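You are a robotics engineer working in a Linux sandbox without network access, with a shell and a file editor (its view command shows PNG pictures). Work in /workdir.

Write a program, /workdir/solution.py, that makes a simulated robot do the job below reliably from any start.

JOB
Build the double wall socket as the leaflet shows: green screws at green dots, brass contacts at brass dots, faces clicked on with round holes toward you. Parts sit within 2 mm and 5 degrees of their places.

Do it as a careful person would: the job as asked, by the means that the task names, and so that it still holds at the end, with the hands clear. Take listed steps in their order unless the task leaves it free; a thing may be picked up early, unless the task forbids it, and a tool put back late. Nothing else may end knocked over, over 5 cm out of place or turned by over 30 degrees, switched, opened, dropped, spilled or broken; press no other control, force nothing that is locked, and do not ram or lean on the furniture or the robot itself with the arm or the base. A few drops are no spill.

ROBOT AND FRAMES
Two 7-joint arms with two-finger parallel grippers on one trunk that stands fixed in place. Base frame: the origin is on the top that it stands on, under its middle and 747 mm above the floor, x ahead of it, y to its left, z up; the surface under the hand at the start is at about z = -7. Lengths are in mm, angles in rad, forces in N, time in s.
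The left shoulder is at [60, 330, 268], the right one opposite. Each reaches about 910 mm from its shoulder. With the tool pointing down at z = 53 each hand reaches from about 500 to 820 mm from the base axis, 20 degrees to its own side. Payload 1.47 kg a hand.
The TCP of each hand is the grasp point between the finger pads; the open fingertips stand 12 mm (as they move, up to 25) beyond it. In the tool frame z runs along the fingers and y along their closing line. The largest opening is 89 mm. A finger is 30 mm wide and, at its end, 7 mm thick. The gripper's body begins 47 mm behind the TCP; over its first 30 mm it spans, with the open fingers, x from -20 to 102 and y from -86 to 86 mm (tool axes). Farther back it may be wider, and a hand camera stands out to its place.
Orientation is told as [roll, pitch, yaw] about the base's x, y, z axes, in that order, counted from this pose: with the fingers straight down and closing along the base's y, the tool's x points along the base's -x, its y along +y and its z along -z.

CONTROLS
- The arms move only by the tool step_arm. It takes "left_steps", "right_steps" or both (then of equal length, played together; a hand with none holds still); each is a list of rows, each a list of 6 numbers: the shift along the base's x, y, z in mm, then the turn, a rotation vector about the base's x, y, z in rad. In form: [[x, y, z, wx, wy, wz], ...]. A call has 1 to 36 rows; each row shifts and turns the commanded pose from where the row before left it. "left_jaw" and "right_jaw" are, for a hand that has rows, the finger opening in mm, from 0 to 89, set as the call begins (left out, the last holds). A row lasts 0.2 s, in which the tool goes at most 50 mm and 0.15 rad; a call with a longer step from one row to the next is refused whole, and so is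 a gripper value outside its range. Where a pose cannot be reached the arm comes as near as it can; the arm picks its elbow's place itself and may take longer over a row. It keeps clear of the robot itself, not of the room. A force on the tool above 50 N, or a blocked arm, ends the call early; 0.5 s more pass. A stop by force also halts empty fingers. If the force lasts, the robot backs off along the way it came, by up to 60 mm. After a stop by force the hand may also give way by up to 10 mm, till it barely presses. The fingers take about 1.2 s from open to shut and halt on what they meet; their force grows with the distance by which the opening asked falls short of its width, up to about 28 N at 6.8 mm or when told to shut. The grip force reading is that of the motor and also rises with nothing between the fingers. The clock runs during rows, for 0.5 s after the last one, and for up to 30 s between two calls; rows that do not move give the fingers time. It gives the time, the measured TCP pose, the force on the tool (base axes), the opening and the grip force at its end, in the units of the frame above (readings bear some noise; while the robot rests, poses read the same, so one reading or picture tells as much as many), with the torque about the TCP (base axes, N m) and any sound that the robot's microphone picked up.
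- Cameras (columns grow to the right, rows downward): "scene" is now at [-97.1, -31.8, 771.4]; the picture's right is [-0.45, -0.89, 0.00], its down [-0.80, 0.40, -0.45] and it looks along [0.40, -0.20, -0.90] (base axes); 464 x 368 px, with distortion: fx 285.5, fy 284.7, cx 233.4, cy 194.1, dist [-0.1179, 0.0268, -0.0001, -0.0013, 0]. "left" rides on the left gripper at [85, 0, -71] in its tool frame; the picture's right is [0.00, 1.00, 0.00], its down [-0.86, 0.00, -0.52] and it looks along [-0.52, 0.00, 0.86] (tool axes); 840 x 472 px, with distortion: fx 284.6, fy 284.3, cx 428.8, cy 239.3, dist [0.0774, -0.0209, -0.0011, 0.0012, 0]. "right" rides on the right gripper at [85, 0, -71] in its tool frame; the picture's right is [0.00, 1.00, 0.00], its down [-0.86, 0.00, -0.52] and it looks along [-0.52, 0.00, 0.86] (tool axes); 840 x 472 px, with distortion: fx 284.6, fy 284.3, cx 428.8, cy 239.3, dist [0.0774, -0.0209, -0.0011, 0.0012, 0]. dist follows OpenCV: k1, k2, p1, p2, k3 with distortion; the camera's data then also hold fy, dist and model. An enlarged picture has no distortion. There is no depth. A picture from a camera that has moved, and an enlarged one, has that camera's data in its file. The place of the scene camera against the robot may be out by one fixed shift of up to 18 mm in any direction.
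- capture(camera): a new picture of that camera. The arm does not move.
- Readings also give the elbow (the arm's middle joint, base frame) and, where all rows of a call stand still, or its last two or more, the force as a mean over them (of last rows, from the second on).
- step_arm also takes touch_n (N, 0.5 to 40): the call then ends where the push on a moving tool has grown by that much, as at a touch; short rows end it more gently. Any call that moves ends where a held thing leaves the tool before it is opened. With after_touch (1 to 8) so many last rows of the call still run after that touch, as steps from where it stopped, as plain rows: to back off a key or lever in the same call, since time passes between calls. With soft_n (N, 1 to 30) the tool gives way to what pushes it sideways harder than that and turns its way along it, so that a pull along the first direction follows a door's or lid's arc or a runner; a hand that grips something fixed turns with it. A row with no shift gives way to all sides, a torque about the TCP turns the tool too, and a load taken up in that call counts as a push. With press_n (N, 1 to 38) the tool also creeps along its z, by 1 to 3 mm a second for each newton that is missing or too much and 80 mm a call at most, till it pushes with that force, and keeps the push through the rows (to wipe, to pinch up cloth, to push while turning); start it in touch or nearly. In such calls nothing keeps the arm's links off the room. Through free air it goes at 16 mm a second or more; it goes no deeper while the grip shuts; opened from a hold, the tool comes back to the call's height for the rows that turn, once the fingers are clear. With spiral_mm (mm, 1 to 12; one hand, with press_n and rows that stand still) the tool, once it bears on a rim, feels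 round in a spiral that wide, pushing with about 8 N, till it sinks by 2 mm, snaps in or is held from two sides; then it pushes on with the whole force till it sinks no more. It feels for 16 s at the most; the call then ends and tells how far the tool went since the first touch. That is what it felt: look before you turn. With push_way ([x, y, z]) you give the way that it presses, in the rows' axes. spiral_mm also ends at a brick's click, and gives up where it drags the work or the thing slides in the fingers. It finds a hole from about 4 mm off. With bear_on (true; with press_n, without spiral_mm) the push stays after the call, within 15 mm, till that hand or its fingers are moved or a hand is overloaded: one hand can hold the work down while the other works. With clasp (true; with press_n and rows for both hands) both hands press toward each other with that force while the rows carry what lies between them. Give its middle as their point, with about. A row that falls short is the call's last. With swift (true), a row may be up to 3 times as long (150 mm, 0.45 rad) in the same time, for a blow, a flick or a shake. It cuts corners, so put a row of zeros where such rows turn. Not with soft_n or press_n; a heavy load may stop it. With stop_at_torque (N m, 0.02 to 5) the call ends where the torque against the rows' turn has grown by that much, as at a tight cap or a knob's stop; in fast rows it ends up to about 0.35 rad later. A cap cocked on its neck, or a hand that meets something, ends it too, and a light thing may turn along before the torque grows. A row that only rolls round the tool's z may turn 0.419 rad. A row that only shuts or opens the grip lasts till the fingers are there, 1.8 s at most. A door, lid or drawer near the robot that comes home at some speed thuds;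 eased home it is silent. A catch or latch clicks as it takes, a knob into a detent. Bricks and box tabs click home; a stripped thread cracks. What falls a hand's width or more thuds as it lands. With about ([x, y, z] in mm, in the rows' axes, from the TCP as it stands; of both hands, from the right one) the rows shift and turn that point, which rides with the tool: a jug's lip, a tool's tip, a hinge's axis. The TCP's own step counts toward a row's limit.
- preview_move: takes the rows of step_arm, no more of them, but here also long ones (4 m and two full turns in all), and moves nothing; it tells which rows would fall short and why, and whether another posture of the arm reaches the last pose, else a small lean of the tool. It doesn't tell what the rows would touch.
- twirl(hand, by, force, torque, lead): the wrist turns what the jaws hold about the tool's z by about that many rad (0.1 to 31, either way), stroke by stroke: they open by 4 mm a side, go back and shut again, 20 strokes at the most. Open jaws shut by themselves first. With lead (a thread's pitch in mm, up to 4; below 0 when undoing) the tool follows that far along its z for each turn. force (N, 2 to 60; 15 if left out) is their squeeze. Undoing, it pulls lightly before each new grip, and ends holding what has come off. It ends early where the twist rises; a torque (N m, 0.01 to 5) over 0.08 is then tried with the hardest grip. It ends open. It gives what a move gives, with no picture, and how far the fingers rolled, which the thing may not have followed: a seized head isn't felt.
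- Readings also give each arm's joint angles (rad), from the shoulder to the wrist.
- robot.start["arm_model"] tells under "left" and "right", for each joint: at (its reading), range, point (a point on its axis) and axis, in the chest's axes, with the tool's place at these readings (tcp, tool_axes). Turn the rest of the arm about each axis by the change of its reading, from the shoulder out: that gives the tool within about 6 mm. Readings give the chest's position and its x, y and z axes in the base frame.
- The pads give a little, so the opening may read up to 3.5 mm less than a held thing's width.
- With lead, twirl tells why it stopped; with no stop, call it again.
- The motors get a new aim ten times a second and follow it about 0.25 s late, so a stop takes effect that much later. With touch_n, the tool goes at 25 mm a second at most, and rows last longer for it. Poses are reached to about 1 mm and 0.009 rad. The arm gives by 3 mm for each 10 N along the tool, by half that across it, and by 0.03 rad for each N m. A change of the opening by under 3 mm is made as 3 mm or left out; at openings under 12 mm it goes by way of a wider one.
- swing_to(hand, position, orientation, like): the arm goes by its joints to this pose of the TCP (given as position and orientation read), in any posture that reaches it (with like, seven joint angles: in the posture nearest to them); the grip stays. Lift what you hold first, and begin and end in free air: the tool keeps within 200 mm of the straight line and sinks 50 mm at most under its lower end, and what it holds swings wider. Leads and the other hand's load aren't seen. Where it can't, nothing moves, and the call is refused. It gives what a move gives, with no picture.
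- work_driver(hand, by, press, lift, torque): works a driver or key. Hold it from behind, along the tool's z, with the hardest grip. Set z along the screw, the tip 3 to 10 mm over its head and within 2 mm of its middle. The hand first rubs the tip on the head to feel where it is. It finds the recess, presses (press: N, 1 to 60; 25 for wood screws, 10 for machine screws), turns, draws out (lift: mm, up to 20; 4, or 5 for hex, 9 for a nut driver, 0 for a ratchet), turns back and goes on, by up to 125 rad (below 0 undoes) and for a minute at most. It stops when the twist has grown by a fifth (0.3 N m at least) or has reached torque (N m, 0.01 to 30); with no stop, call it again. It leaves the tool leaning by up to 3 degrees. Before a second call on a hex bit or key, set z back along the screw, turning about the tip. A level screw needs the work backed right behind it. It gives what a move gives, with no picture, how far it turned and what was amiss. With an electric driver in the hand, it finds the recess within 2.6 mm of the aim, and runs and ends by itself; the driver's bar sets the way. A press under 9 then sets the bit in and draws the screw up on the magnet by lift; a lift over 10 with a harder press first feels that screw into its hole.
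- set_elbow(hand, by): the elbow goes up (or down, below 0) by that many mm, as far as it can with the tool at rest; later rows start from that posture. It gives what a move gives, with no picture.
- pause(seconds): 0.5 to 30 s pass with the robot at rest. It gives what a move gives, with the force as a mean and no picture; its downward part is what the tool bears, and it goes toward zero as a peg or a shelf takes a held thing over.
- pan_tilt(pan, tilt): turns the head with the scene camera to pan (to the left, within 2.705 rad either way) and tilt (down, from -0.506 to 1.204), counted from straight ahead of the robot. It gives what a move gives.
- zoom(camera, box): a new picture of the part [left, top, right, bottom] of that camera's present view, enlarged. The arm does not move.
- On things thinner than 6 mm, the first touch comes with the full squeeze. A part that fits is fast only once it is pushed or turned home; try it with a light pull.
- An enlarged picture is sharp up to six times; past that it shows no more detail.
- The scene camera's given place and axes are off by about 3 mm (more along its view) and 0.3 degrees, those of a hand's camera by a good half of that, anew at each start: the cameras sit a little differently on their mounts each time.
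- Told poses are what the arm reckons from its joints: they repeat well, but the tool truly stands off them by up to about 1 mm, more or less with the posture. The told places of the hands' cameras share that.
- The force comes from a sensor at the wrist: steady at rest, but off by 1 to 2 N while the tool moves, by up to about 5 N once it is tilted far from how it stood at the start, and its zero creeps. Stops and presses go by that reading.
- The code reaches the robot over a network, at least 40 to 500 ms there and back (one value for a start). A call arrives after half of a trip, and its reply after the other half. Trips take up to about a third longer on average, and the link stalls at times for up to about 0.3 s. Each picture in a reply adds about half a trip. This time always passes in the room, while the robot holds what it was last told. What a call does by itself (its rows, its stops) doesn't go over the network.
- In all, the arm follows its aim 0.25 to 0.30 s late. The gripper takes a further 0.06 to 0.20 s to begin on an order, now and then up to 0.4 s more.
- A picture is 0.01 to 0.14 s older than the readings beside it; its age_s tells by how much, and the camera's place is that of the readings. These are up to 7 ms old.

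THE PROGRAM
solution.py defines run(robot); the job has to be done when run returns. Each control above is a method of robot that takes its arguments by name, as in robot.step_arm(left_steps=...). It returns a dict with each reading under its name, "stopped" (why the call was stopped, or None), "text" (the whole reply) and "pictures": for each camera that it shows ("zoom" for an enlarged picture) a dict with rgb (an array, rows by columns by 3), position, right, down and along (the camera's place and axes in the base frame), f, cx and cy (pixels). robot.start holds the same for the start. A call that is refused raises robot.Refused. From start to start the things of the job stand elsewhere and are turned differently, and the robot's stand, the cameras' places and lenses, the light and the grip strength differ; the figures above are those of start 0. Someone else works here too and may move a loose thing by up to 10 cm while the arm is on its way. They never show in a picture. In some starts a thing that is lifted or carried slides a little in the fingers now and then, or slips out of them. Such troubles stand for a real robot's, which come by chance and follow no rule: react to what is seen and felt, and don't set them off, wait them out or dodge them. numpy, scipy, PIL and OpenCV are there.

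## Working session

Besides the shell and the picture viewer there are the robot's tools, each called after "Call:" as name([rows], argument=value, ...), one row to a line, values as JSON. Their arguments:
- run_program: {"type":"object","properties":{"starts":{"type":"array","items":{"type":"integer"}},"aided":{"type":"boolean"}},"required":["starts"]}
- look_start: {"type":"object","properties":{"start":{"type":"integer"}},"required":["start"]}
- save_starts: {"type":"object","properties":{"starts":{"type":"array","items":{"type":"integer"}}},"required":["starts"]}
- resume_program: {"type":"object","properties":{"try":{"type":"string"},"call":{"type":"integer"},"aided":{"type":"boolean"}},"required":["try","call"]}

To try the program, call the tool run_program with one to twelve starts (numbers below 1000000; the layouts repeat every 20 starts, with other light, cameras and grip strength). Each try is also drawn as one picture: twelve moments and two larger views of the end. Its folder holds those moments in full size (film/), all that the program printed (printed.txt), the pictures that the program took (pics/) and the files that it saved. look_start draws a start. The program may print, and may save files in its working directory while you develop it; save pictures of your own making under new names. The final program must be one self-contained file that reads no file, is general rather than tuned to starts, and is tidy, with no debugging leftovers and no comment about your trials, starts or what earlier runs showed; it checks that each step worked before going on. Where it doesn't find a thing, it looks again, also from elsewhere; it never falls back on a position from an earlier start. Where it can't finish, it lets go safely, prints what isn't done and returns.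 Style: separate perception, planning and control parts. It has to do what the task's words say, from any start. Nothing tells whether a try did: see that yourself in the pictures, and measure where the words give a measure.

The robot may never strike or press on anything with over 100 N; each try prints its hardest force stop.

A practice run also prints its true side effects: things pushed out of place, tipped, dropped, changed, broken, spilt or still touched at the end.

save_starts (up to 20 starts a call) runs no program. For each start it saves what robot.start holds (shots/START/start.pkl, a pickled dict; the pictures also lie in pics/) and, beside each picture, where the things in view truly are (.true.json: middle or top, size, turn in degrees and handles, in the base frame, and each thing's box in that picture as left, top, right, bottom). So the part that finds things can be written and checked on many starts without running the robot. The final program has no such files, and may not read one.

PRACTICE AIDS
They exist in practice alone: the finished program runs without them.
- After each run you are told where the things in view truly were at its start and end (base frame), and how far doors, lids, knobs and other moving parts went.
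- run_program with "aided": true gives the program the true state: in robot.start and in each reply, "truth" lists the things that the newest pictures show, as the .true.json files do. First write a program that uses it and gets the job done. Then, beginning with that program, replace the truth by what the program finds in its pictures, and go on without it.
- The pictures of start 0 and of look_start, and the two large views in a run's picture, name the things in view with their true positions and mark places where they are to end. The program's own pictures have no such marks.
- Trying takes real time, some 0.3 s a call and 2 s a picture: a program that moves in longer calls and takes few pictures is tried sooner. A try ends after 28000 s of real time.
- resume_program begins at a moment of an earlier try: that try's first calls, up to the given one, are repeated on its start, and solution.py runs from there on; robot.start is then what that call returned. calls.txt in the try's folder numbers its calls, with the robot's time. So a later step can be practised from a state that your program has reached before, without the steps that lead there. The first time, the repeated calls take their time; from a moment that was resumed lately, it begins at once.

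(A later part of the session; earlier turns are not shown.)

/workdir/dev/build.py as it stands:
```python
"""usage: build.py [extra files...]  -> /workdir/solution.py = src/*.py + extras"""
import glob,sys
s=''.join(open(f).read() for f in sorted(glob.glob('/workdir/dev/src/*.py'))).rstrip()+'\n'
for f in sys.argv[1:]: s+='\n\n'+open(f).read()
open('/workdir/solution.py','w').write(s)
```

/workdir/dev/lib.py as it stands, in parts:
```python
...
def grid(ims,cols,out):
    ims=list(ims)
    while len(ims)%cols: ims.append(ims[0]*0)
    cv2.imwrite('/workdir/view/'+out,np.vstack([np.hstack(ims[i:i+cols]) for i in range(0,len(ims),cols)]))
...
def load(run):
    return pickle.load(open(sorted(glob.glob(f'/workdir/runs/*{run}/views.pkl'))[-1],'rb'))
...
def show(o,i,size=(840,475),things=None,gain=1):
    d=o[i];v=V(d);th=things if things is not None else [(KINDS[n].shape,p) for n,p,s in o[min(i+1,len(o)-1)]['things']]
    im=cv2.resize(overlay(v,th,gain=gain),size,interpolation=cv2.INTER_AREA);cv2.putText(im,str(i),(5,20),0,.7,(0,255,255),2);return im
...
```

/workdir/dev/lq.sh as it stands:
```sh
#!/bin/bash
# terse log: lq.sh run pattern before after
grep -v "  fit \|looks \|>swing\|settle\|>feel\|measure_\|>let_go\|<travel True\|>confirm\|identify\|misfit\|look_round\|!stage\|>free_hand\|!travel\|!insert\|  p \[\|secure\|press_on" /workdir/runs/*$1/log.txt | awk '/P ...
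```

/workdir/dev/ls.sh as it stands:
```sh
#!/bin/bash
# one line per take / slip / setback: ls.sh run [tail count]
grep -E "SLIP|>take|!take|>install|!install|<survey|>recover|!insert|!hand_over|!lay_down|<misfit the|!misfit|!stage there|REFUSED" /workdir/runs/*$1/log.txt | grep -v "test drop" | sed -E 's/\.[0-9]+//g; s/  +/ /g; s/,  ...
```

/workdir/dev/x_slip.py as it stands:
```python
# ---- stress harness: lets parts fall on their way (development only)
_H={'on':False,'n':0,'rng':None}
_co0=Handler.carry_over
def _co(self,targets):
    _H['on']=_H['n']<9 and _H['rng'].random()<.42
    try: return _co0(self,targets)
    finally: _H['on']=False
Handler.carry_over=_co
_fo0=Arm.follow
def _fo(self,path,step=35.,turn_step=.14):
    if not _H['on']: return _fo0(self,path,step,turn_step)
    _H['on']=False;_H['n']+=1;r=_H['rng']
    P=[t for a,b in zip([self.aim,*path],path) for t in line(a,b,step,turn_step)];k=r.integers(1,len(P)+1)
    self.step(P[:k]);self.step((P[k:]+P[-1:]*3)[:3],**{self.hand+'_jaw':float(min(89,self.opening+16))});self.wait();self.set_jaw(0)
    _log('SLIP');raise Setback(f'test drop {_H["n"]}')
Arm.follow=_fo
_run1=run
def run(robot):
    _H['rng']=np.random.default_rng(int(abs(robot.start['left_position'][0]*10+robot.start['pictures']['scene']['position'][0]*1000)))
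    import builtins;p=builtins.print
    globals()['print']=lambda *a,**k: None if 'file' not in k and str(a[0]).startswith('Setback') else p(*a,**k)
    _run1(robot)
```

```bash
cd /workdir/dev; W=200 ./ls.sh 039_start135 | grep -v ">install" | cut -c1-175; echo; W=200 ./ls.sh 039_start128 | grep -v ">install"| cut -c1-175; ./lq.sh 039_start135 hand_over 0 28
```

```text
 89 111 v40 <survey None table -3 missing ['face'] 
 89 111 v40 >take left wall plate@[196,-148,15,-1,2,119] tool[195,-148,40,-1,2,119] w21 o35 c-1 ->[450,510,-3,0,0,-11]
 113 178 v44 SLIP flip bracket 3
 113 178 v44 >take right bracket@[335,387,-3,-0,0,176] tool[328,401,25,0,25,-93] w8 o15 c3 RELAY66->[280,-310,16,180,0,168]
 152 278 v48 SLIP flip back 3
 152 278 v48 >take left back@[488,363,-3,0,-0,8] tool[488,363,22,-0,0,-171] w34 o44 c1 RELAY63->[170,140,12,180,0,123]
 189 369 v52 SLIP flip brass 1
 189 369 v52 >take right brass@[260,12,2,0,-0,168] tool[259,6,26,-0,0,-101] w48 o60 c2 RELAY17->[311,-151,-1,90,0,-11]
 223 443 v57 SLIP flip face 3
 223 443 v57 >take left face@[227,470,-3,-0,0,-109] tool[228,472,24,-0,-15,-109] w34 o44 c2 RELAY63->[440,-250,14,180,0,168]
 257 522 v61 >take right bracket@[244,310,-3,0,0,30] tool[250,300,23,0,0,30] w4 o9 c0 ->[330,213,8,-0,0,-11]
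 274 560 v64 >take right bracket@[279,-310,16,-179,-0,169] tool[280,-307,24,0,25,79] w66 o82 c2 RELAY4->[600,460,-4,0,0,-11]
 308 655 v68 >take left bracket@[600,460,-4,-0,0,-11] tool[597,447,23,0,-0,168] w4 o9 c-0 ->[322,162,7,0,0,-11]
 325 693 v71 >take left back@[359,291,-3,0,-0,-3] tool[359,291,23,-0,0,176] w34 o44 c-0 ->[331,213,9,-0,-0,-11]
 341 722 v74 >take right back@[169,140,9,-179,0,124] tool[169,140,15,-0,0,34] w63 o73 c1 RELAY34->[280,-310,-4,0,0,-11]
 383 845 v78 >take left back@[280,-310,-3,-0,-0,-11] tool[280,-310,23,0,0,168] w34 o44 c-1 ->[321,162,9,0,-0,-11]
 400 883 v81 >take left brass@[267,42,2,0,-0,-11] tool[267,42,37,-0,0,168] w4 o16 c-0 ->[332,218,13,-0,-0,-11]
 419 915 v85 >take left brass@[311,-151,-1,89,-0,-11] tool[309,-160,22,0,0,168] w17 o29 c2 RELAY48->[310,-160,-4,0,0,-11]
 452 988 v89 >take right brass@[310,-160,-4,-0,0,-11] tool[310,-160,31,-0,0,-11] w4 o16 c-1 ->[322,167,13,0,-0,-11]
 470 1027 v92 >take right tinned@[254,-16,1,0,-0,-11] tool[254,-16,38,0,-0,-11] w4 o16 c-0 ->[331,207,13,-0,0,-11]
 488 1058 v96 >take right tinned@[249,-45,1,0,-0,-11] tool[249,-46,38,0,-0,-11] w4 o16 c-0 ->[320,157,13,0,0,-11]
 505 1088 v100 >take left face@[217,-127,-3,-0,-0,-20] tool[217,-127,22,0,0,159] w34 o44 c-1 ->[331,213,22,-0,0,-10]
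 539 1157 v103 >take left face@[440,-249,13,-179,-0,168] tool[440,-249,20,0,0,78] w63 o73 c1 RELAY34->[300,-140,-4,0,0,-11]
 576 1252 v107 >take right face@[300,-139,-4,0,-0,-11] tool[300,-139,22,0,-0,-11] w34 o44 c-1 ->[321,162,22,0,-0,-11]
 609 1300 v110 >take left wall plate@[450,509,-4,0,0,-11] tool[450,509,21,-0,-0,168] w21 o35 c-1 ->[326,187,34,-0,0,-11]

 99 129 v48 <survey None table -1 missing [] 
 99 129 v48 >take left wall plate@[268,-322,-1,-0,0,63] tool[268,-322,23,-0,0,63] w21 o35 c-0 ->[620,380,-1,0,0,37]
 119 196 v50 SLIP flip bracket 4
 119 196 v50 >take right bracket@[307,239,-0,-0,0,-168] tool[295,260,27,0,-15,-78] w8 o24 c0 ->[284,327,3,-60,0,-142]
 135 243 v51 !lay_down stopped in row 9 (right hand): the held thing left the tool; 
 136 245 v51 SLIP flip back 3
 136 245 v51 >take left back@[390,343,-1,-0,-0,95] tool[390,343,24,-0,-0,95] w34 o44 c2 RELAY63->[320,180,14,-180,0,-142]
 173 336 v55 SLIP flip brass 1
 173 336 v55 >take left brass@[225,-162,4,0,0,172] tool[225,-162,28,0,0,-97] w48 o60 c2 RELAY17->[291,308,0,90,0,-7]
 215 435 v60 !lay_down a spot that seemed free is taken
 222 447 v61 !lay_down a spot that seemed free is taken
 222 447 v61 SLIP flip face 3
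 222 447 v61 >take right face@[148,70,-1,0,-0,-143] tool[148,70,24,0,0,-143] w34 o44 c2 RELAY63->[350,430,17,-180,0,172]
 261 541 v65 >recover bracket [300 273. -1]
 267 547 v67 >take right bracket@[283,278,-0,-0,-0,-171] tool[247,273,24,-0,0,-171] w33 o49 c-0 ->[390,310,-1,0,0,-52]
 287 600 v69 >take right bracket@[390,310,-0,-0,0,-52] tool[380,303,26,0,-0,127] w4 o9 c-0 ->[281,45,10,0,0,-7]
 303 638 v72 >take right bracket@[198,173,-1,0,0,-3] tool[197,160,26,0,0,-3] w4 o9 c0 ->[274,-6,10,-0,-0,-6]
 320 675 v75 >take right back@[391,70,-1,0,0,-120] tool[391,69,25,0,0,-120] w34 o44 c-0 ->[281,45,12,-0,-0,-6]
 336 711 v78 >take right back@[320,180,12,179,-0,-142] tool[320,180,22,0,0,37] w34 o44 c1 RELAY63->[350,220,-1,0,0,-96]
 369 794 v82 >take left back@[350,220,-0,-0,-0,-97] tool[350,220,25,0,0,82] w34 o44 c-1 ->[275,-6,12,0,-0,-6]
 386 829 v85 >take left brass@[229,-131,5,0,-0,-7] tool[229,-131,40,0,-0,-7] w4 o16 c-0 ->[282,50,16,-0,-0,-7]
 404 866 v89 >take left brass@[291,308,52,90,0,-7] tool[288,280,73,-0,64,-97] w48 o60 c1 ->[300,150,-1,0,0,-97]
 409 885 v90 !take a brass is no longer where it was
 410 888 v90 >recover brass [290 299 -1]
 435 913 v108 >take right brass@[285,311,3,94,2,1] tool[285,301,25,-4,0,-178] w17 o29 c2 RELAY48->[300,150,-1,0,0,37]
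 448 959 v109 !take the fingers have missed a brass
 450 962 v109 >recover brass [290 299 -1]
 461 967 v117 >take right brass@[285,327,0,90,0,2] tool[286,319,24,0,0,2] w17 o29 c3 RELAY48->[300,150,-1,0,0,37]
 493 1055 v121 >take left brass@[299,149,-0,-0,0,37] tool[299,150,34,0,-0,-142] w4 o16 c-1 ->[275,-1,16,0,0,-7]
 510 1089 v124 >take left tinned@[221,-190,4,0,-0,-7] tool[221,-191,41,-0,0,172] w4 o16 c-0 ->[280,39,16,-0,-0,-7]
 528 1121 v128 >take left tinned@[218,-221,4,0,-0,-7] tool[218,-221,41,0,-0,-7] w4 o16 c0 ->[275,-13,16,0,-0,-7]
 545 1156 v132 >take left face@[350,430,17,179,0,172] tool[350,430,28,-0,0,172] w34 o44 c1 RELAY63->[310,160,-0,0,0,37]
 572 1230 v135 !lay_down stopped in row 26 (right hand): the held thing left the tool; 
 573 1232 v135 >recover face [ 349 -129. -0]
 587 1238 v145 >take right face@[288,-123,16,-179,-0,-93] tool[288,-123,33,-0,0,86] w34 o44 c2 RELAY63->[310,160,-0,0,0,37]
 620 1346 v149 >take left face@[310,160,-0,-0,-0,38] tool[310,160,25,-0,-0,38] w34 o44 c-1 ->[281,45,25,-0,0,-7]
 626 1358 v150 !take a face is no longer where it was
 628 1363 v150 >recover face [310 160 -0]
 633 1367 v152 >take right face@[309,160,-0,-0,0,-141] tool[317,166,25,-0,0,-141] w34 o44 c-0 ->[281,45,25,-0,0,-7]
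 675 1457 v156 >take left face@[50,-208,-1,0,-0,-163] tool[62,-204,26,-0,45,16] w34 o44 c1 ->[230,170,-1,0,0,-141]
 695 1522 v158 >take right face@[230,169,-1,0,0,-141] tool[230,169,24,0,0,-141] w34 o44 c-1 ->[276,-6,25,0,-0,-6]
 728 1596 v161 >take left wall plate@[620,379,-0,-0,0,37] tool[620,379,25,-0,0,37] w21 o35 c-1 ->[279,19,37,-0,-0,-7]
 744 1635 v162 !insert stopped in row 7 (left hand): the held thing left the tool; 
 745 1637 v162 >recover wall plate [619 378 -1]
 750 1641 v164 >take left wall plate@[617,379,-1,0,-0,37] tool[627,386,24,-0,0,-142] w21 o35 c-0 ->[279,19,37,-0,-0,-7]
 128 224.8 v45 >hand_over right bracket@[337.5, 388.0, -3.2, 0.0, 0.0, 176.5] tool[328.4, 401.5, 25.7, 0.0, 25.0, -93.4] w8.2 o15.2 c3.4 RELAY66.8->[280.0, -310.0, 16.6, 180.0, 0.0, 168.8]
 128 224.8 v45 >travel [338.0, -25.4, 147.4, 180.0, 77.5, -90.0] (188, 3) .
 131 233.6 v45 <swing None tool [337.9, -25.6, 147.3, -1.2, -77.4, 91.1] off [0. 0. 0.] F [0.1 0.4 0.4] o 8.0
 133 235.0 v46 >travel [329.8, 89.5, 196.5, 178.6, 77.5, 88.6]
 136 242.2 v46 <swing None tool [329.8, 89.6, 196.7, 2.0, -77.8, -92.1] off [0. 0. 0.] F [0.1 1.4 0.1] o 82.9
 139 245.8 v47 >close_on . [329.2, 2.9, 177.1, 178.8, 77.8, 88.9] .
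 140 249.8 v47 <feel None tool [329.6, 3.2, 177.5, 1.4, -77.2, -91.6] off [0.3 0.2 0.3] F [0.1 1.1 0.2] o 82.9
 141 251.9 v47 <close_on True F [0.5 1.4 0.6] o 67.2
 143 255.1 v47 >travel [120.1, -710.0, 370.0, -180.0, 0.0, -90.0]
 146 261.8 v47 <swing None tool [120.3, -709.5, 370.1, 0.0, 0.1, 89.9] off [0. 0. 0.] F [-0.1 0.4 0.4] o 14.7
 146 261.8 v47 >lay_down .
 146 261.8 v47 >travel [282.1, -298.9, 73.2, -180.0, 0.0, -101.1] (188, 3) .
 150 275.2 v48 <feel None tool [282.0, -299.3, 21.4, 0.4, 0.1, 79.0] off [-0.0 -0.7 -0. ] F [0.1 0.3 1.8] o 67.2
 152 278.2 v48 SLIP flip back 3
 152 278.2 v48 >stage . [0.0, 0.0, 0.0, 0.0, 0.0, 0.0]
 152 278.2 v48 >take left back@[488.6, 363.9, -3.4, 0.0, -0.0, 8.0] tool[488.6, 363.9, 22.0, -0.0, 0.0, -171.9] w34 o44 c1.8 RELAY63.2->[170.0, 140.0, 12.1, 180.0, 0.0, 123.8]
 153 284.6 v48 >travel [488.6, 363.9, 74.0, -179.9, 0.0, 8.0]
 156 291.2 v48 <swing None tool [488.8, 363.7, 73.8, 0.0, -0.2, -171.7] off [0. 0. 0.] F [0.1 0.2 0.4] o 43.5
 157 291.2 v49 <confirm None back@[490.3, 363.7, -3.7, -0.0, 0.0, 7.9] table -3.7
 158 293.6 v49 >close_on . [490.3, 363.6, 21.7, -179.9, 0.0, 7.9] .
 159 297.7 v49 <feel None tool [490.7, 363.6, 21.7, -0.1, 0.1, -172.2] off [ 0.4 -0.0 -0.0] F [0.1 0.3 0.6] o 43.5
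 160 299.0 v49 <close_on True F [0.1 0.4 0.9] o 33.9
 161 300.6 v49 >hand_over left back@[490.3, 363.7, -3.7, -0.0, 0.0, 7.9] tool[488.6, 363.9, 22.0, -0.0, 0.0, -171.9] w34 o44 c1.8 RELAY63.2->[170.0, 140.0, 12.1, 180.0, 0.0, 123.8]
 161 300.6 v49 >travel [330.2, 25.5, 166.1, 89.9, 30.0, -0.0] (140, 3) .
 164 308.5 v49 <swing None tool [329.8, 25.8, 166.0, 90.0, -30.1, 179.9] off [0. 0. 0.] F [-0.2 1.1 -0.2] o 33.9
 166 310.8 v50 >travel [329.3, -95.1, 165.9, -90.1, -59.7, 0.0]
 170 321.7 v50 <swing None tool [329.5, -95.3, 166.0, -90.1, 59.9, 179.6] off [0. 0. 0.] F [-0.1 0.9 0.4] o 72.8
 173 325.7 v51 >close_on . [330.0, -4.6, 166.5, -91.4, -59.9, 1.5] .
 174 329.7 v51 <feel None tool [330.3, -4.7, 166.8, -88.1, 59.7, -177.9] off [ 0.2 -0.0 0.3 ] F [-0.1 0.8 0.4] o 72.8
```

```bash
cd /workdir/dev; cp -r src src_039; python3 build.py x_log.py x_slip.py; cat mc.py; cat fake.py | head -120; tail -5 mc1.txt
```

```text
from fake import *
cv2.setNumThreads(1)
seed=int(sys.argv[1]);rng=np.random.default_rng(seed)
runs=sorted(glob.glob('/workdir/runs/029_*')+glob.glob('/workdir/runs/020_*'))
for r in rng.permutation(runs):
    o=pickle.load(open(r+'/views.pkl','rb'))
    i=next((i for i,d in enumerate(o) if any(s is not None for n,p,s in d['things'])),None)
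    if i is None: continue
    b=bench_of(o,i)
    for t in b.things: t.step=None
    for kind in (BRACKET,BACK,BRASS,FACE):
        rest=rng.integers(len(resting_poses(kind.shape)));room=b.room()
        for _ in range(200):
            p=b.jig.middle+rng.normal(0,130,3);p[2]=b.table
            if room(p[None])[0]>kind.shape.radius*.8: break
        t=Thing(kind,flat_pose(p,rng.uniform(0,7))@resting_poses(kind.shape)[rest]);b.things.append(t)
        seat=b.jig.pose@pose(next(s for s in STEPS[1::2] if s.kind is kind).seat)
        print(r[-2:],kind.name[:5],rest,six(t.pose).round(0).astype(int).tolist(),play(b,t,seat,verbose=False),flush=True);b.things.remove(t)
from lib import *
class FakeArm(Arm):
    def __init__(s,bench,hand,tool=None,angles=None):
        s.bench,s.hand,s.chain=bench,hand,CH[hand];s.side=1 if hand=='left' else -1;s.opening=40.;s.parked=False;s.log=''
        class R: Refused=KeyError
        s.robot=R
        if tool is None and angles is None: tool=tool_pose((s.chain.base[0]+60,s.chain.base[1]+s.side*380,HIGH),-s.side*PI/2)
        s.angles=s.chain.natural(tool) if angles is None else angles;s.tool=s.aim=s.chain.forward(s.angles)[0]
    def preview(s,path):
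        a,T=s.angles,s.aim
        if len(path)==1: return ''
        for g in path:
            for p in line(T,g,40,.15):
                a=s.chain.solve(a,p)
                if a is None or clearances(s.bench,s.chain,a)[0]<-17: s.log+='x';return 'short'
            T=g
        return ''
    def follow(s,path,step=35,turn_step=.14):
        for g in path:
            for p in line(s.aim,g,step,turn_step):
                a=s.chain.solve(s.angles,p)
                if a is None: raise Setback('short')
                s.angles=a
            s.tool=s.aim=g
        s.log+=f'f{len(path)}'
    def swing(s,goal,like): s.log+=f's{np.abs(like-s.angles).max():.1f}';s.angles=like
def play(b,t,seat,arms=None,verbose=True):
    arms=arms or {h:FakeArm(b,h) for h in CH};out='';t0=time.time();b.misses=[]
    for _ in range(8):
        ms=list(fitting_moves(b,CH,t,seat))
        for m in ms: m.cost+=miss_cost(b,m.hand,m.grasp.tool)
        m=min(ms,key=lambda m:m.cost,default=None);fit=m is not None and m.cost<=5
        if not fit: m=staging_move(b,CH,t,seat)
        if m is None: return out+f' NONE {time.time()-t0:.0f}s'
        a=arms[m.hand];a.log='';a.opening=m.grasp.opening;g=m.grasp.tool;b.misses.append((m.hand,g))
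        out+=f" | {m.hand[0]} w{m.grasp.width:.0f} p{np.degrees(tilt_of(g@DOWN)):.0f} c{m.cost:.1f} t{np.degrees(tilt_of(m.targets[0])):.0f}"
        if not a.travel(backed_off(g,HEADROOM),then=[g,raised(g,HEADROOM)]): out+=' NOWAY '+a.log;continue
        b.misses=[];a.follow([g,raised(g,HEADROOM)]);grip=inverse(g)@t.pose;a.opening=m.grasp.width;C=t.kind.shape.corners;a.log+='/'
        for T in m.targets:
            tool=T@inverse(grip)
            if a.travel(raised(tool,b.table+HEADROOM-apply(T,C)[:,2].min()),apply(grip,C),[tool]): break
        else: return out+' NOCARRY '+a.log
        a.follow([tool]);t.pose=T
        try: a.follow([backed_off(tool,b.table+HEADROOM+55-tool[2,3])])
        except Setback: a.log+='W!'
        a.log+='/'
        try: a.park()
        except Setback: return out+' NOPARK '+a.log
        out+=' '+a.log*verbose
        if fit: return out+f' fit {time.time()-t0:.0f}s'
    return out+' LOOP'
if __name__=='__main__':
    for run,kind in (('029_start80',BRASS),('029_start83',FACE),('029_start88',BRACKET),('029_start94',FACE),('029_start96',FACE)):
        o=load(run);i=max(i for i,d in enumerate(o) if any(n==kind.name and s is None and p[2,3]<d['table']+40 for n,p,s in d['things']))
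        b=bench_of(o,i)
        for t in b.loose(kind):
            seat=b.jig.pose@pose(next(s for s in b.to_do() if s.kind is kind).seat)
            print(run,six(t.pose).round(0),play(b,t,seat),flush=True)
67 face 4 [472, -89, 16, -114, 0, -52]  | l w63 p0 c3.5 t90  | l w63 p25 c1.5 t0  | l w34 p0 c-1.8 t0  fit 16s
97 brack 4 [242, 103, -5, -61, 0, 31]  | r w8 p15 c0.2 t0  | l w5 p0 c-0.5 t0  fit 4s
97 back 5 [210, -22, 22, 14, 90, 0]  | l w34 p0 c5.5 t90  | l w34 p25 c0.9 t0  | l w34 p0 c-1.3 t0  fit 17s
97 brass 3 [306, 149, -8, -90, 0, 78]  | r w18 p0 c2.5 t90  | l w48 p64 c3.1 t0  | l w4 p0 c-1.6 t0  fit 7s
97 face 1 [408, -182, 7, 90, 0, -29]  | l w63 p25 c1.7 t0  | l w34 p0 c-1.5 t0  fit 9s
```

Call:
run_program(starts=[128,129,130,131,132,133,134,135], aided=true)

```text
start 128: the program ran to its end; ended at 1949 s after 801 calls; force stops 0; side effects: none; picture: runs/040_start128/film.png
truly, at the start (base frame, mm): socket bracket middle [197.0, 174.0, 9.0], turned -3.0 degrees; socket back middle [390.0, 343.0, 7.0], turned 95.0 degrees; socket bracket middle [308.0, 239.0, 9.0], turned -168.0 degrees; socket back middle [391.0, 70.0, 7.0], turned -121.0 degrees; wall plate middle [269.0, -321.0, 1.0], turned 154.0 degrees; socket face middle [51.0, -207.0, 8.0], turned -163.0 degrees; socket face middle [148.0, 71.0, 8.0], turned -144.0 degrees; leaflet middle [564.0, 28.0, 131.0], turned -107.0 degrees; zinc bracket middle [372.0, -446.0, 9.0], turned 7.0 degrees; zinc bracket middle [257.0, -447.0, 9.0], turned 80.0 degrees; zinc bracket middle [366.0, -535.0, 9.0], turned -179.0 degrees
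truly, at the end (base frame, mm): socket back middle [281.0, 45.0, 20.0], turned -7.0 degrees; socket bracket middle [281.0, 45.0, 21.0], turned -7.0 degrees; socket back middle [275.0, -7.0, 20.0], turned -7.0 degrees; wall plate middle [278.0, 18.0, 40.0], turned 83.0 degrees; socket face middle [275.0, -7.0, 35.0], turned -7.0 degrees; socket face middle [281.0, 45.0, 35.0], turned -7.0 degrees; zinc bracket middle [332.0, -692.0, 9.0], turned -13.0 degrees; zinc bracket middle [311.0, -866.0, 9.0], turned 167.0 degrees; bare zinc bracket middle [347.0, -614.0, 9.0], turned -4.0 degrees; zinc bracket middle [177.0, -449.0, 9.0], turned -86.0 degrees
The double wall socket is built.
calls 801 views 248 real 2809 cpu 633

start 129: the program ran to its end; ended at 2135 s after 891 calls; force stops 0; side effects: none; picture: runs/040_start129/film.png
truly, at the start (base frame, mm): socket bracket middle [176.0, 26.0, 0.0], turned 52.0 degrees; socket back middle [399.0, 102.0, -2.0], turned -14.0 degrees; brass contact middle [298.0, -181.0, 5.0], turned 10.0 degrees; tinned contact middle [308.0, -240.0, 5.0], turned 10.0 degrees; socket bracket middle [140.0, 207.0, 0.0], turned -158.0 degrees; socket back middle [429.0, -106.0, -2.0], turned 120.0 degrees; brass contact middle [303.0, -211.0, 5.0], turned 10.0 degrees; tinned contact middle [313.0, -270.0, 5.0], turned 10.0 degrees; wall plate middle [424.0, -174.0, 11.0], turned -123.0 degrees; socket face middle [263.0, -383.0, -1.0], turned -100.0 degrees; socket face middle [424.0, 2.0, -1.0], turned -19.0 degrees; leaflet middle [623.0, -47.0, 123.0], turned -85.0 degrees; zinc bracket middle [411.0, -476.0, 0.0], turned 92.0 degrees; zinc bracket middle [527.0, -440.0, 0.0], turned 24.0 degrees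; zinc bracket middle [333.0, -495.0, 0.0], turned -74.0 degrees; zinc bracket middle [548.0, -527.0, 0.0], turned -162.0 degrees
truly, at the end (base frame, mm): socket back middle [304.0, -49.0, 12.0], turned 10.0 degrees; brass contact middle [294.0, 7.0, 17.0], turned 10.0 degrees; tinned contact middle [296.0, -3.0, 17.0], turned 10.0 degrees; socket back middle [295.0, 2.0, 12.0], turned 10.0 degrees; brass contact middle [304.0, -43.0, 17.0], turned 11.0 degrees; tinned contact middle [306.0, -54.0, 17.0], turned 10.0 degrees; wall plate middle [299.0, -24.0, 31.0], turned -80.0 degrees; socket face middle [304.0, -49.0, 26.0], turned 10.0 degrees; socket face middle [295.0, 2.0, 26.0], turned 10.0 degrees
The double wall socket is built.
calls 891 views 287 real 3099 cpu 778

start 130: the program ran to its end; ended at 2782 s after 956 calls; force stops 0; side effects: none; picture: runs/040_start130/film.png
truly, at the start (base frame, mm): socket bracket middle [289.0, 355.0, 1.0], turned 15.0 degrees; socket back middle [415.0, 334.0, -1.0], turned -38.0 degrees; socket bracket middle [245.0, 461.0, 1.0], turned 173.0 degrees; socket back middle [327.0, 585.0, -1.0], turned 108.0 degrees; wall plate middle [171.0, -188.0, 7.0], turned -130.0 degrees; socket face middle [350.0, -193.0, 0.0], turned 77.0 degrees; socket face middle [398.0, 545.0, 0.0], turned -117.0 degrees; leaflet middle [595.0, 104.0, 124.0], turned -95.0 degrees; zinc bracket middle [404.0, -281.0, 1.0], turned 9.0 degrees
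truly, at the end (base frame, mm): socket bracket middle [297.0, 206.0, 13.0], turned -5.0 degrees; socket back middle [415.0, 334.0, -1.0], turned -38.0 degrees; brass contact middle [252.0, 29.0, 6.0], turned -5.0 degrees; tinned contact middle [246.0, -30.0, 6.0], turned -5.0 degrees; socket bracket middle [285.0, 218.0, 21.0], turned 24.0 degrees; socket back middle [327.0, 585.0, -1.0], turned 108.0 degrees; brass contact middle [249.0, 0.0, 6.0], turned -5.0 degrees; tinned contact middle [243.0, -60.0, 6.0], turned -5.0 degrees; wall plate middle [550.0, -251.0, -6.0], turned -50.0 degrees; socket face middle [350.0, -193.0, 0.0], turned 77.0 degrees; socket face middle [398.0, 545.0, 0.0], turned -117.0 degrees; zinc bracket middle [225.0, -917.0, 1.0], turned -103.0 degrees; zinc bracket middle [355.0, -703.0, 1.0], turned 169.0 degrees; zinc bracket middle [358.0, -784.0, 1.0], turned -15.0 degrees
Stopped: a bracket could not be built in. Not built in: bracket, back, back, brass contact, brass contact, tinned contact, tinned contact, face, face, wall plate.
calls 956 views 635 real 4810 cpu 2124

start 131: the program ran to its end; ended at 1733 s after 934 calls; force stops 0; side effects: none; picture: runs/040_start131/film.png
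truly, at the start (base frame, mm): socket bracket middle [146.0, 201.0, 4.0], turned 39.0 degrees; socket back middle [382.0, 433.0, 1.0], turned 137.0 degrees; socket bracket middle [335.0, 301.0, 4.0], turned 180.0 degrees; socket back middle [369.0, 147.0, 1.0], turned 126.0 degrees; tinned contact middle [260.0, -184.0, 8.0], turned 3.0 degrees; wall plate middle [269.0, -320.0, 8.0], turned -107.0 degrees; socket face middle [353.0, -242.0, 3.0], turned 6.0 degrees; leaflet middle [588.0, 136.0, 126.0], turned -89.0 degrees; zinc bracket middle [401.0, -364.0, 4.0], turned 28.0 degrees
truly, at the end (base frame, mm): socket back middle [273.0, 89.0, 15.0], turned 3.0 degrees; socket bracket middle [274.0, 89.0, 16.0], turned 3.0 degrees; socket back middle [276.0, 36.0, 15.0], turned 3.0 degrees; wall plate middle [274.0, 62.0, 35.0], turned -87.0 degrees; socket face middle [273.0, 89.0, 29.0], turned 3.0 degrees; socket face middle [276.0, 36.0, 29.0], turned 4.0 degrees
The double wall socket is built.
calls 934 views 321 real 2338 cpu 420

start 132: the program ran to its end; ended at 1763 s after 820 calls; force stops 0; side effects: none; picture: runs/040_start132/film.png
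truly, at the start (base frame, mm): socket bracket middle [383.0, 338.0, 4.0], turned -5.0 degrees; socket back middle [461.0, 397.0, 2.0], turned 18.0 degrees; brass contact middle [275.0, 73.0, 9.0], turned -9.0 degrees; tinned contact middle [266.0, 14.0, 9.0], turned -9.0 degrees; socket bracket middle [355.0, 460.0, 4.0], turned -154.0 degrees; brass contact middle [270.0, 44.0, 9.0], turned -9.0 degrees; tinned contact middle [261.0, -16.0, 9.0], turned -9.0 degrees; wall plate middle [199.0, -123.0, 9.0], turned -35.0 degrees; socket face middle [423.0, -141.0, 3.0], turned -102.0 degrees; socket face middle [291.0, 583.0, 3.0], turned -178.0 degrees; leaflet middle [658.0, 175.0, 126.0], turned -98.0 degrees; zinc bracket middle [407.0, -246.0, 4.0], turned 5.0 degrees; zinc bracket middle [273.0, -216.0, 4.0], turned 70.0 degrees
truly, at the end (base frame, mm): socket bracket middle [324.0, 196.0, 16.0], turned -9.0 degrees; socket back middle [334.0, 247.0, 15.0], turned -10.0 degrees; brass contact middle [325.0, 201.0, 20.0], turned -9.0 degrees; tinned contact middle [323.0, 190.0, 20.0], turned -9.0 degrees; socket bracket middle [333.0, 248.0, 16.0], turned -9.0 degrees; brass contact middle [334.0, 253.0, 20.0], turned -10.0 degrees; tinned contact middle [333.0, 242.0, 20.0], turned -9.0 degrees; wall plate middle [328.0, 221.0, 35.0], turned -100.0 degrees; socket face middle [334.0, 247.0, 30.0], turned -10.0 degrees; socket face middle [324.0, 195.0, 30.0], turned -9.0 degrees; zinc bracket middle [187.0, -870.0, 4.0], turned -107.0 degrees; zinc bracket middle [328.0, -745.0, 4.0], turned -19.0 degrees; zinc bracket middle [331.0, -664.0, 4.0], turned 165.0 degrees; bare zinc bracket middle [311.0, -823.0, 4.0], turned 162.0 degrees
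The double wall socket is built.
calls 820 views 301 real 2603 cpu 538

start 133: the program ran to its end; ended at 1630 s after 848 calls; force stops 0; side effects: none; picture: runs/040_start133/film.png
truly, at the start (base frame, mm): socket bracket middle [132.0, 43.0, 6.0], turned -9.0 degrees; socket back middle [418.0, -92.0, 4.0], turned -82.0 degrees; brass contact middle [199.0, -203.0, 11.0], turned -13.0 degrees; tinned contact middle [185.0, -261.0, 11.0], turned -13.0 degrees; socket bracket middle [270.0, 119.0, 6.0], turned -160.0 degrees; socket back middle [410.0, -3.0, 4.0], turned 15.0 degrees; brass contact middle [192.0, -232.0, 11.0], turned -13.0 degrees; tinned contact middle [178.0, -290.0, 11.0], turned -13.0 degrees; wall plate middle [248.0, -421.0, 17.0], turned -59.0 degrees; socket face middle [2.0, -169.0, 5.0], turned -129.0 degrees; socket face middle [437.0, 126.0, 5.0], turned -174.0 degrees; leaflet middle [577.0, -127.0, 128.0], turned -104.0 degrees; zinc bracket middle [334.0, -509.0, 6.0], turned 1.0 degrees; zinc bracket middle [289.0, -620.0, 6.0], turned 175.0 degrees
truly, at the end (base frame, mm): socket back middle [257.0, -84.0, 17.0], turned -13.0 degrees; socket bracket middle [270.0, -33.0, 18.0], turned -13.0 degrees; socket back middle [270.0, -34.0, 17.0], turned -14.0 degrees; wall plate middle [263.0, -59.0, 37.0], turned -103.0 degrees; socket face middle [257.0, -84.0, 31.0], turned -13.0 degrees; socket face middle [270.0, -34.0, 31.0], turned -13.0 degrees; zinc bracket middle [237.0, -772.0, 6.0], turned -19.0 degrees; bare zinc bracket middle [261.0, -696.0, 6.0], turned -10.0 degrees; zinc bracket middle [289.0, -620.0, 6.0], turned 175.0 degrees; zinc bracket middle [135.0, -483.0, 6.0],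 turned -97.0 degrees; zinc bracket middle [214.0, -496.0, 6.0], turned 69.0 degrees; leaflet middle [401.0, -899.0, 128.0], turned -103.0 degrees
The double wall socket is built.
calls 848 views 231 real 2012 cpu 302

start 134: the program ran to its end; ended at 1307 s after 700 calls; force stops 0; side effects: none; picture: runs/040_start134/film.png
truly, at the start (base frame, mm): socket bracket middle [176.0, 39.0, 8.0], turned 9.0 degrees; socket back middle [481.0, 73.0, 5.0], turned 136.0 degrees; brass contact middle [246.0, -226.0, 12.0], turned -10.0 degrees; tinned contact middle [235.0, -285.0, 12.0], turned -10.0 degrees; socket bracket middle [204.0, 156.0, 8.0], turned -163.0 degrees; socket back middle [436.0, -141.0, 5.0], turned -158.0 degrees; brass contact middle [241.0, -256.0, 12.0], turned -10.0 degrees; tinned contact middle [230.0, -315.0, 12.0], turned -10.0 degrees; wall plate middle [352.0, -308.0, 18.0], turned -76.0 degrees; socket face middle [102.0, -244.0, 7.0], turned -41.0 degrees; socket face middle [434.0, 292.0, 7.0], turned 95.0 degrees; leaflet middle [627.0, -49.0, 130.0], turned -103.0 degrees; zinc bracket middle [373.0, -548.0, 8.0], turned 4.0 degrees; zinc bracket middle [252.0, -542.0, 8.0], turned 72.0 degrees; zinc bracket middle [362.0, -637.0, 8.0], turned 178.0 degrees
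truly, at the end (base frame, mm): socket bracket middle [306.0, -53.0, 20.0], turned -10.0 degrees; socket back middle [334.0, 15.0, 9.0], turned 177.0 degrees; brass contact middle [335.0, 11.0, 15.0], turned 177.0 degrees; tinned contact middle [335.0, 21.0, 12.0], turned 177.0 degrees; socket back middle [298.0, -104.0, 19.0], turned -10.0 degrees; brass contact middle [299.0, -99.0, 24.0], turned -10.0 degrees; wall plate middle [302.0, -78.0, 38.0], turned -100.0 degrees; socket face middle [298.0, -104.0, 33.0], turned -10.0 degrees; socket face middle [334.0, 18.0, 23.0], turned 177.0 degrees; zinc bracket middle [172.0, -533.0, 8.0], turned -94.0 degrees; zinc bracket middle [252.0, -542.0, 8.0], turned 72.0 degrees; zinc bracket middle [320.0, -792.0, 8.0], turned -16.0 degrees; bare zinc bracket middle [339.0, -714.0, 8.0], turned -7.0 degrees; zinc bracket middle [362.0, -637.0, 8.0], turned 178.0 degrees
The double wall socket is built.
calls 700 views 240 real 2012 cpu 384

start 135: the program ran to its end; ended at 2343 s after 996 calls; force stops 0; side effects: none; picture: runs/040_start135/film.png
truly, at the start (base frame, mm): socket bracket middle [244.0, 313.0, 6.0], turned 31.0 degrees; socket back middle [361.0, 293.0, 3.0], turned -4.0 degrees; socket bracket middle [337.0, 388.0, 6.0], turned 176.0 degrees; socket back middle [490.0, 364.0, 3.0], turned 8.0 degrees; wall plate middle [196.0, -148.0, 17.0], turned 29.0 degrees; socket face middle [219.0, -126.0, 5.0], turned -20.0 degrees; leaflet middle [622.0, 49.0, 128.0], turned -107.0 degrees; zinc bracket middle [317.0, -223.0, 6.0], turned 7.0 degrees
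truly, at the end (base frame, mm): socket back middle [321.0, 163.0, 17.0], turned -11.0 degrees; socket bracket middle [332.0, 214.0, 18.0], turned -12.0 degrees; socket back middle [332.0, 214.0, 17.0], turned -11.0 degrees; wall plate middle [326.0, 189.0, 37.0], turned -101.0 degrees; socket face middle [332.0, 214.0, 31.0], turned -11.0 degrees; socket face middle [321.0, 163.0, 31.0], turned -11.0 degrees; zinc bracket middle [292.0, -697.0, 6.0], turned 163.0 degrees; zinc bracket middle [286.0, -778.0, 6.0], turned -21.0 degrees; zinc bracket middle [140.0, -896.0, 6.0], turned -109.0 degrees; bare zinc bracket middle [265.0, -855.0, 6.0], turned 160.0 degrees
The double wall socket is built.
calls 996 views 349 real 3410 cpu 914
```

```bash
cd /workdir/dev; W=170 ./ls.sh 040_start134 | tail -42
```

```text
 132 195 v40 >install back(0,-26,1)
 132 195 v40 >take right back@[436,-141,-2,0,0,-157] tool[436,-141,24,0,0,-157] w34 o44 c-1 ->[297,-104,10,0,0,-9]
 149 226 v43 >install brass(0,31,5)
 149 226 v43 >take left brass@[245,-226,3,0,-0,-9] tool[245,-226,38,-0,0,170] w4 o16 c-0 ->[307,-47,14,-0,-0,-10]
 171 274 v47 >install brass(0,-20,5)
 171 274 v47 >take left brass@[240,-256,3,-0,0,-10] tool[240,-256,38,0,-0,169] w4 o16 c-0 ->[299,-98,15,0,-0,-9]
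 185 294 v49 SLIP
 187 297 v49 >recover brass [299 -99 -2]
 199 311 v54 >install tinned(0,20,5)
 199 311 v54 >take left tinned@[235,-285,3,-0,0,-10] tool[235,-285,40,-0,0,-10] w4 o16 c0 ->[305,-58,15,-0,0,-10]
 203 317 v54 REFUSED swing_to it found no way there; nothing moved
 214 331 v56 SLIP
 216 334 v56 >recover tinned [ 256 -221. -2. ]
 279 422 v108 >take left tinned@[241,-269,3,0,0,-10] tool[241,-269,40,-0,-0,169] w4 o16 c1 ->[305,-58,15,-0,0,-10]
 293 474 v110 SLIP
 295 477 v110 >recover tinned [305 -57 -2. ]
 306 488 v116 >install tinned(0,-31,5)
 306 488 v116 >take left tinned@[229,-315,3,-0,0,-10] tool[229,-315,40,0,-0,169] w4 o16 c3 ->[297,-110,15,0,0,-10]
 312 499 v116 !take the left hand finds no way to a tinned
 313 500 v116 >take right tinned@[229,-315,3,-0,0,-10] tool[230,-310,31,0,35,79] w48 o60 c0 ->[340,50,-1,0,0,35]
 337 555 v119 >take right tinned@[339,51,-5,-0,-0,35] tool[339,50,30,-0,-0,35] w4 o16 c-1 ->[297,-110,15,0,0,-10]
 355 588 v122 >install face(0,26,14)
 355 588 v122 >take left face@[434,292,-2,-0,-0,95] tool[434,292,23,-0,-0,95] w34 o44 c-1 ->[306,-53,23,-0,0,-10]
 389 647 v125 >install face(0,-26,14)
 389 647 v125 >take left face@[102,-243,-2,-0,-0,-40] tool[116,-227,22,0,-25,-130] w63 o73 c4 ->[280,70,-2,0,0,80]
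 405 698 v127 >take left face@[279,69,-2,0,-0,79] tool[279,69,24,-0,0,-100] w34 o44 c-2 ->[298,-104,24,0,0,-10]
 422 729 v128 SLIP
 424 732 v128 >recover face [296 -81 -2. ]
 481 833 v177 >take left face@[302,-68,35,84,-0,-10] tool[297,-94,52,-0,-25,79] w63 o73 c2 ->[350,60,-2,0,0,80]
 485 890 v178 !take a face is no longer where it was
 486 891 v178 >recover face [296 -81 -2. ]
 500 895 v189 >take right face@[302,-68,35,84,-0,-10] tool[302,-67,51,0,-15,-100] w63 o73 c4 RELAY34->[300,70,-1,0,0,-99]
 541 1031 v193 >take left face@[300,69,-1,-0,0,-99] tool[300,69,24,-0,0,-99] w34 o44 c-2 ->[297,-104,24,-0,-0,-9]
 574 1079 v196 >install wall plate(0,0,26)
 574 1079 v196 >take left wall plate@[352,-307,15,0,-0,14] tool[352,-307,41,0,-0,14] w21 o35 c-1 ->[301,-78,36,-0,0,-9]
 587 1100 v197 SLIP
 589 1103 v197 >recover wall plate [305 -94 -2]
 609 1107 v214 >take left wall plate@[308,-152,24,26,-0,-2] tool[307,-164,47,26,-0,-2] w21 o35 c-0 ->[302,-78,36,-0,-0,-9]
 622 1157 v215 SLIP
 624 1160 v215 >recover wall plate [301 -78 -2]
 646 1164 v234 >take right wall plate@[307,-85,42,-8,0,-4] tool[306,-82,72,-8,-14,-1] w21 o25 c2 ->[320,110,-2,0,0,-9]
 666 1255 v236 >take right wall plate@[319,109,-2,0,0,-9] tool[320,109,23,0,0,-9] w21 o35 c-1 ->[302,-78,36,-0,-0,-9]
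```

View /workdir/runs/040_start134/film.png

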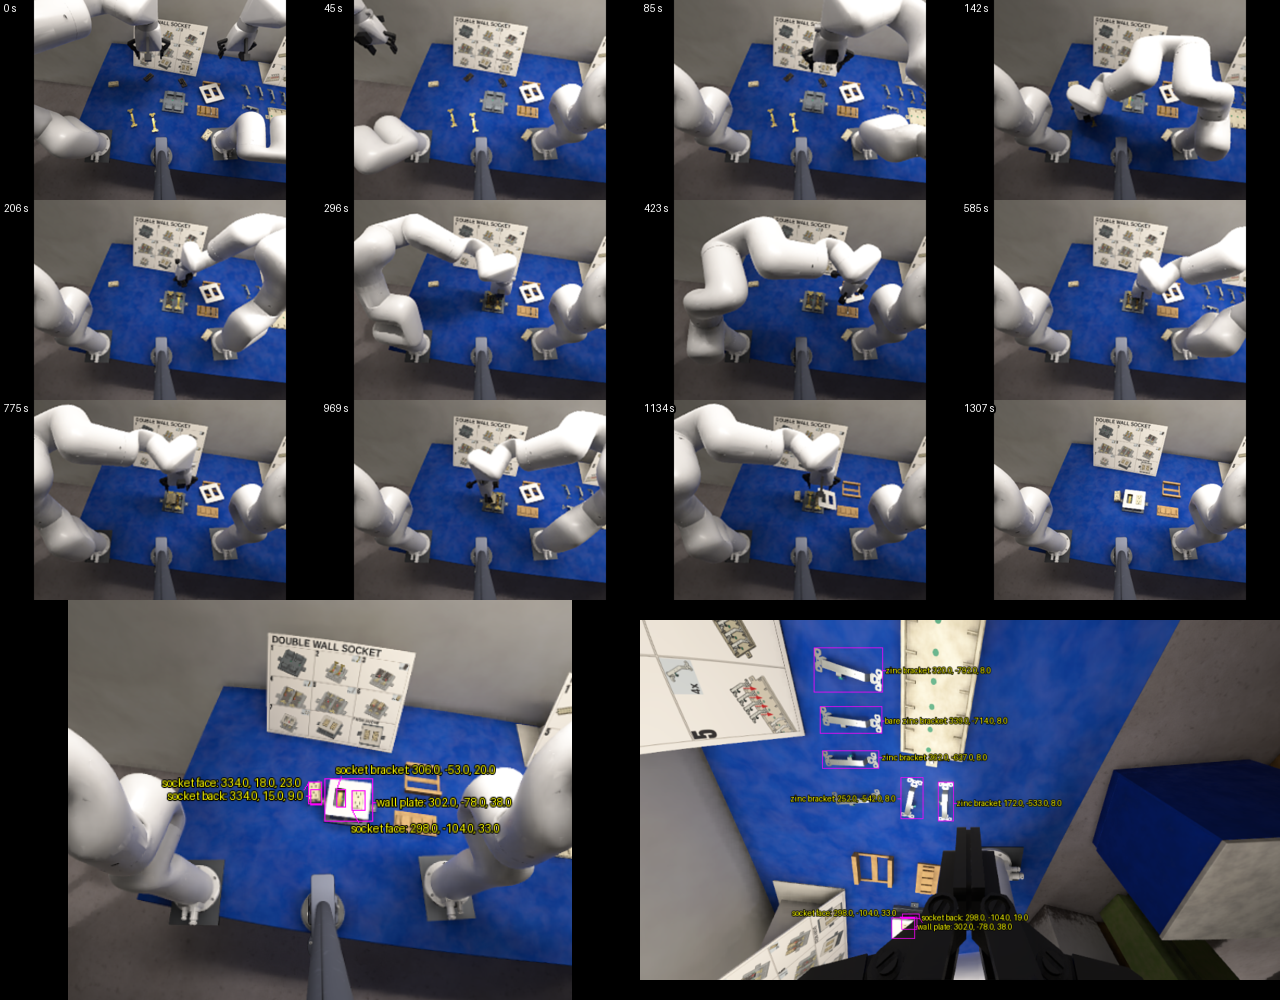

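```bash
cd /workdir/dev; W=170 ./ls.sh 040_start130 | head -60
```

```text
 100 108 v51 <survey None table -8 missing [] 
 100 108 v51 >install bracket(0,26,0)
 100 108 v51 >take right bracket@[288,355,-8,0,-0,14] tool[291,342,18,-0,0,-165] w4 o9 c1 ->[297,206,3,-0,0,-5]
 123 156 v54 >install bracket(0,-26,0)
 123 156 v54 >take left bracket@[244,461,-8,-0,-0,172] tool[246,474,18,-0,-0,172] w4 o9 c1 ->[293,155,2,0,-0,-5]
 141 192 v55 SLIP
 143 195 v55 >recover bracket [299 169 -9]
 168 199 v77 >take right bracket@[308,191,14,49,-11,56] tool[295,193,38,12,-14,-36] w66 o73 c6 RELAY8->[280,-300,-9,0,0,129]
 208 369 v81 >take left bracket@[280,-300,-8,0,0,130] tool[290,-292,18,-0,-0,-49] w4 o9 c-0 ->[292,154,2,-0,0,-5]
 224 401 v82 SLIP
 226 404 v82 >recover bracket [298. 109 -9. ]
 295 592 v141 >take left bracket@[278,95,-5,16,0,-22] tool[270,76,16,-16,-0,157] w4 o9 c0 ->[292,154,2,-0,0,-5]
 309 702 v142 SLIP
 311 705 v142 >recover bracket [292 154 -9. ]
 377 874 v199 >take right bracket@[293,155,8,10,1,5] tool[301,155,36,1,0,95] w8 o12 c1 ->[290,370,-9,0,0,129]
 394 986 v200 SLIP
 396 990 v200 >recover bracket [290 234 -9]
 453 1133 v247 !stage there is no way to take a bracket
 454 1205 v247 >recover bracket [290 234 -9]
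 509 1347 v294 !stage there is no way to take a bracket
 510 1410 v294 >recover bracket [290 234 -9]
 565 1542 v341 !stage there is no way to take a bracket
 566 1607 v341 >recover bracket [290 234 -9]
 621 1743 v388 !stage there is no way to take a bracket
 622 1811 v388 >recover bracket [290 234 -9]
 677 1958 v435 !stage there is no way to take a bracket
 678 2022 v435 >recover bracket [290 234 -9]
 733 2162 v482 >take right wall plate@[171,-189,3,10,2,140] tool[205,-147,19,-10,0,-39] w18 o32 c0 ->[550,-250,-9,0,0,-140]
 838 2376 v538 <survey None table -9 missing ['bracket'] 
 839 2379 v538 >recover bracket [290 234 -9]
 895 2508 v586 !stage there is no way to take a bracket
 896 2574 v586 >recover bracket [290 234 -9]
 952 2712 v634 !stage there is no way to take a bracket
 952 2712 v634 !install a bracket could not be built in
```

```bash
cd /workdir/dev; export OMP_NUM_THREADS=1 OPENBLAS_NUM_THREADS=1; grep "<recover" /workdir/runs/040_start130/log.txt | cut -c1-150; cat > t2.py <<'E'
from lib import *
o=load('040_start130')
grid([show(o,i,(640,400),things=[]) for i in (202,215,230,246)],2,'a.png')
E
python3 t2.py
```

```text
 168  199.3 v77   <recover None bracket@[308.88, 191.19, 14.28, 49.41, -11.88, 56.26]
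 295  592.4 v141  <recover None bracket@[278.53, 95.06, -5.89, 16.78, 0.06, -22.69]
 377  874.7 v199  <recover None bracket@[293.21, 155.03, 8.05, 10.03, 1.8, 5.15]
 453 1133.7 v247  <recover None bracket@[288.82, 208.79, 18.43, 75.14, -17.11, -156.17]
 509 1347.1 v294  <recover None bracket@[288.42, 208.18, 18.07, -76.16, 17.2, 23.77]
 565 1542.2 v341  <recover None bracket@[288.68, 208.44, 17.85, -76.09, 17.23, 23.82]
 621 1743.2 v388  <recover None bracket@[288.85, 208.82, 18.29, 75.25, -17.17, -156.19]
 677 1958.3 v435  <recover None bracket@[288.45, 208.45, 17.92, -76.11, 17.37, 23.86]
 733 2162.4 v482  <recover None 
 895 2508.5 v586  <recover None bracket@[288.2, 208.68, 17.92, 75.11, -17.13, -156.22]
 952 2712.5 v634  <recover None bracket@[288.6, 208.91, 17.73, -75.22, 17.06, 23.8]
```

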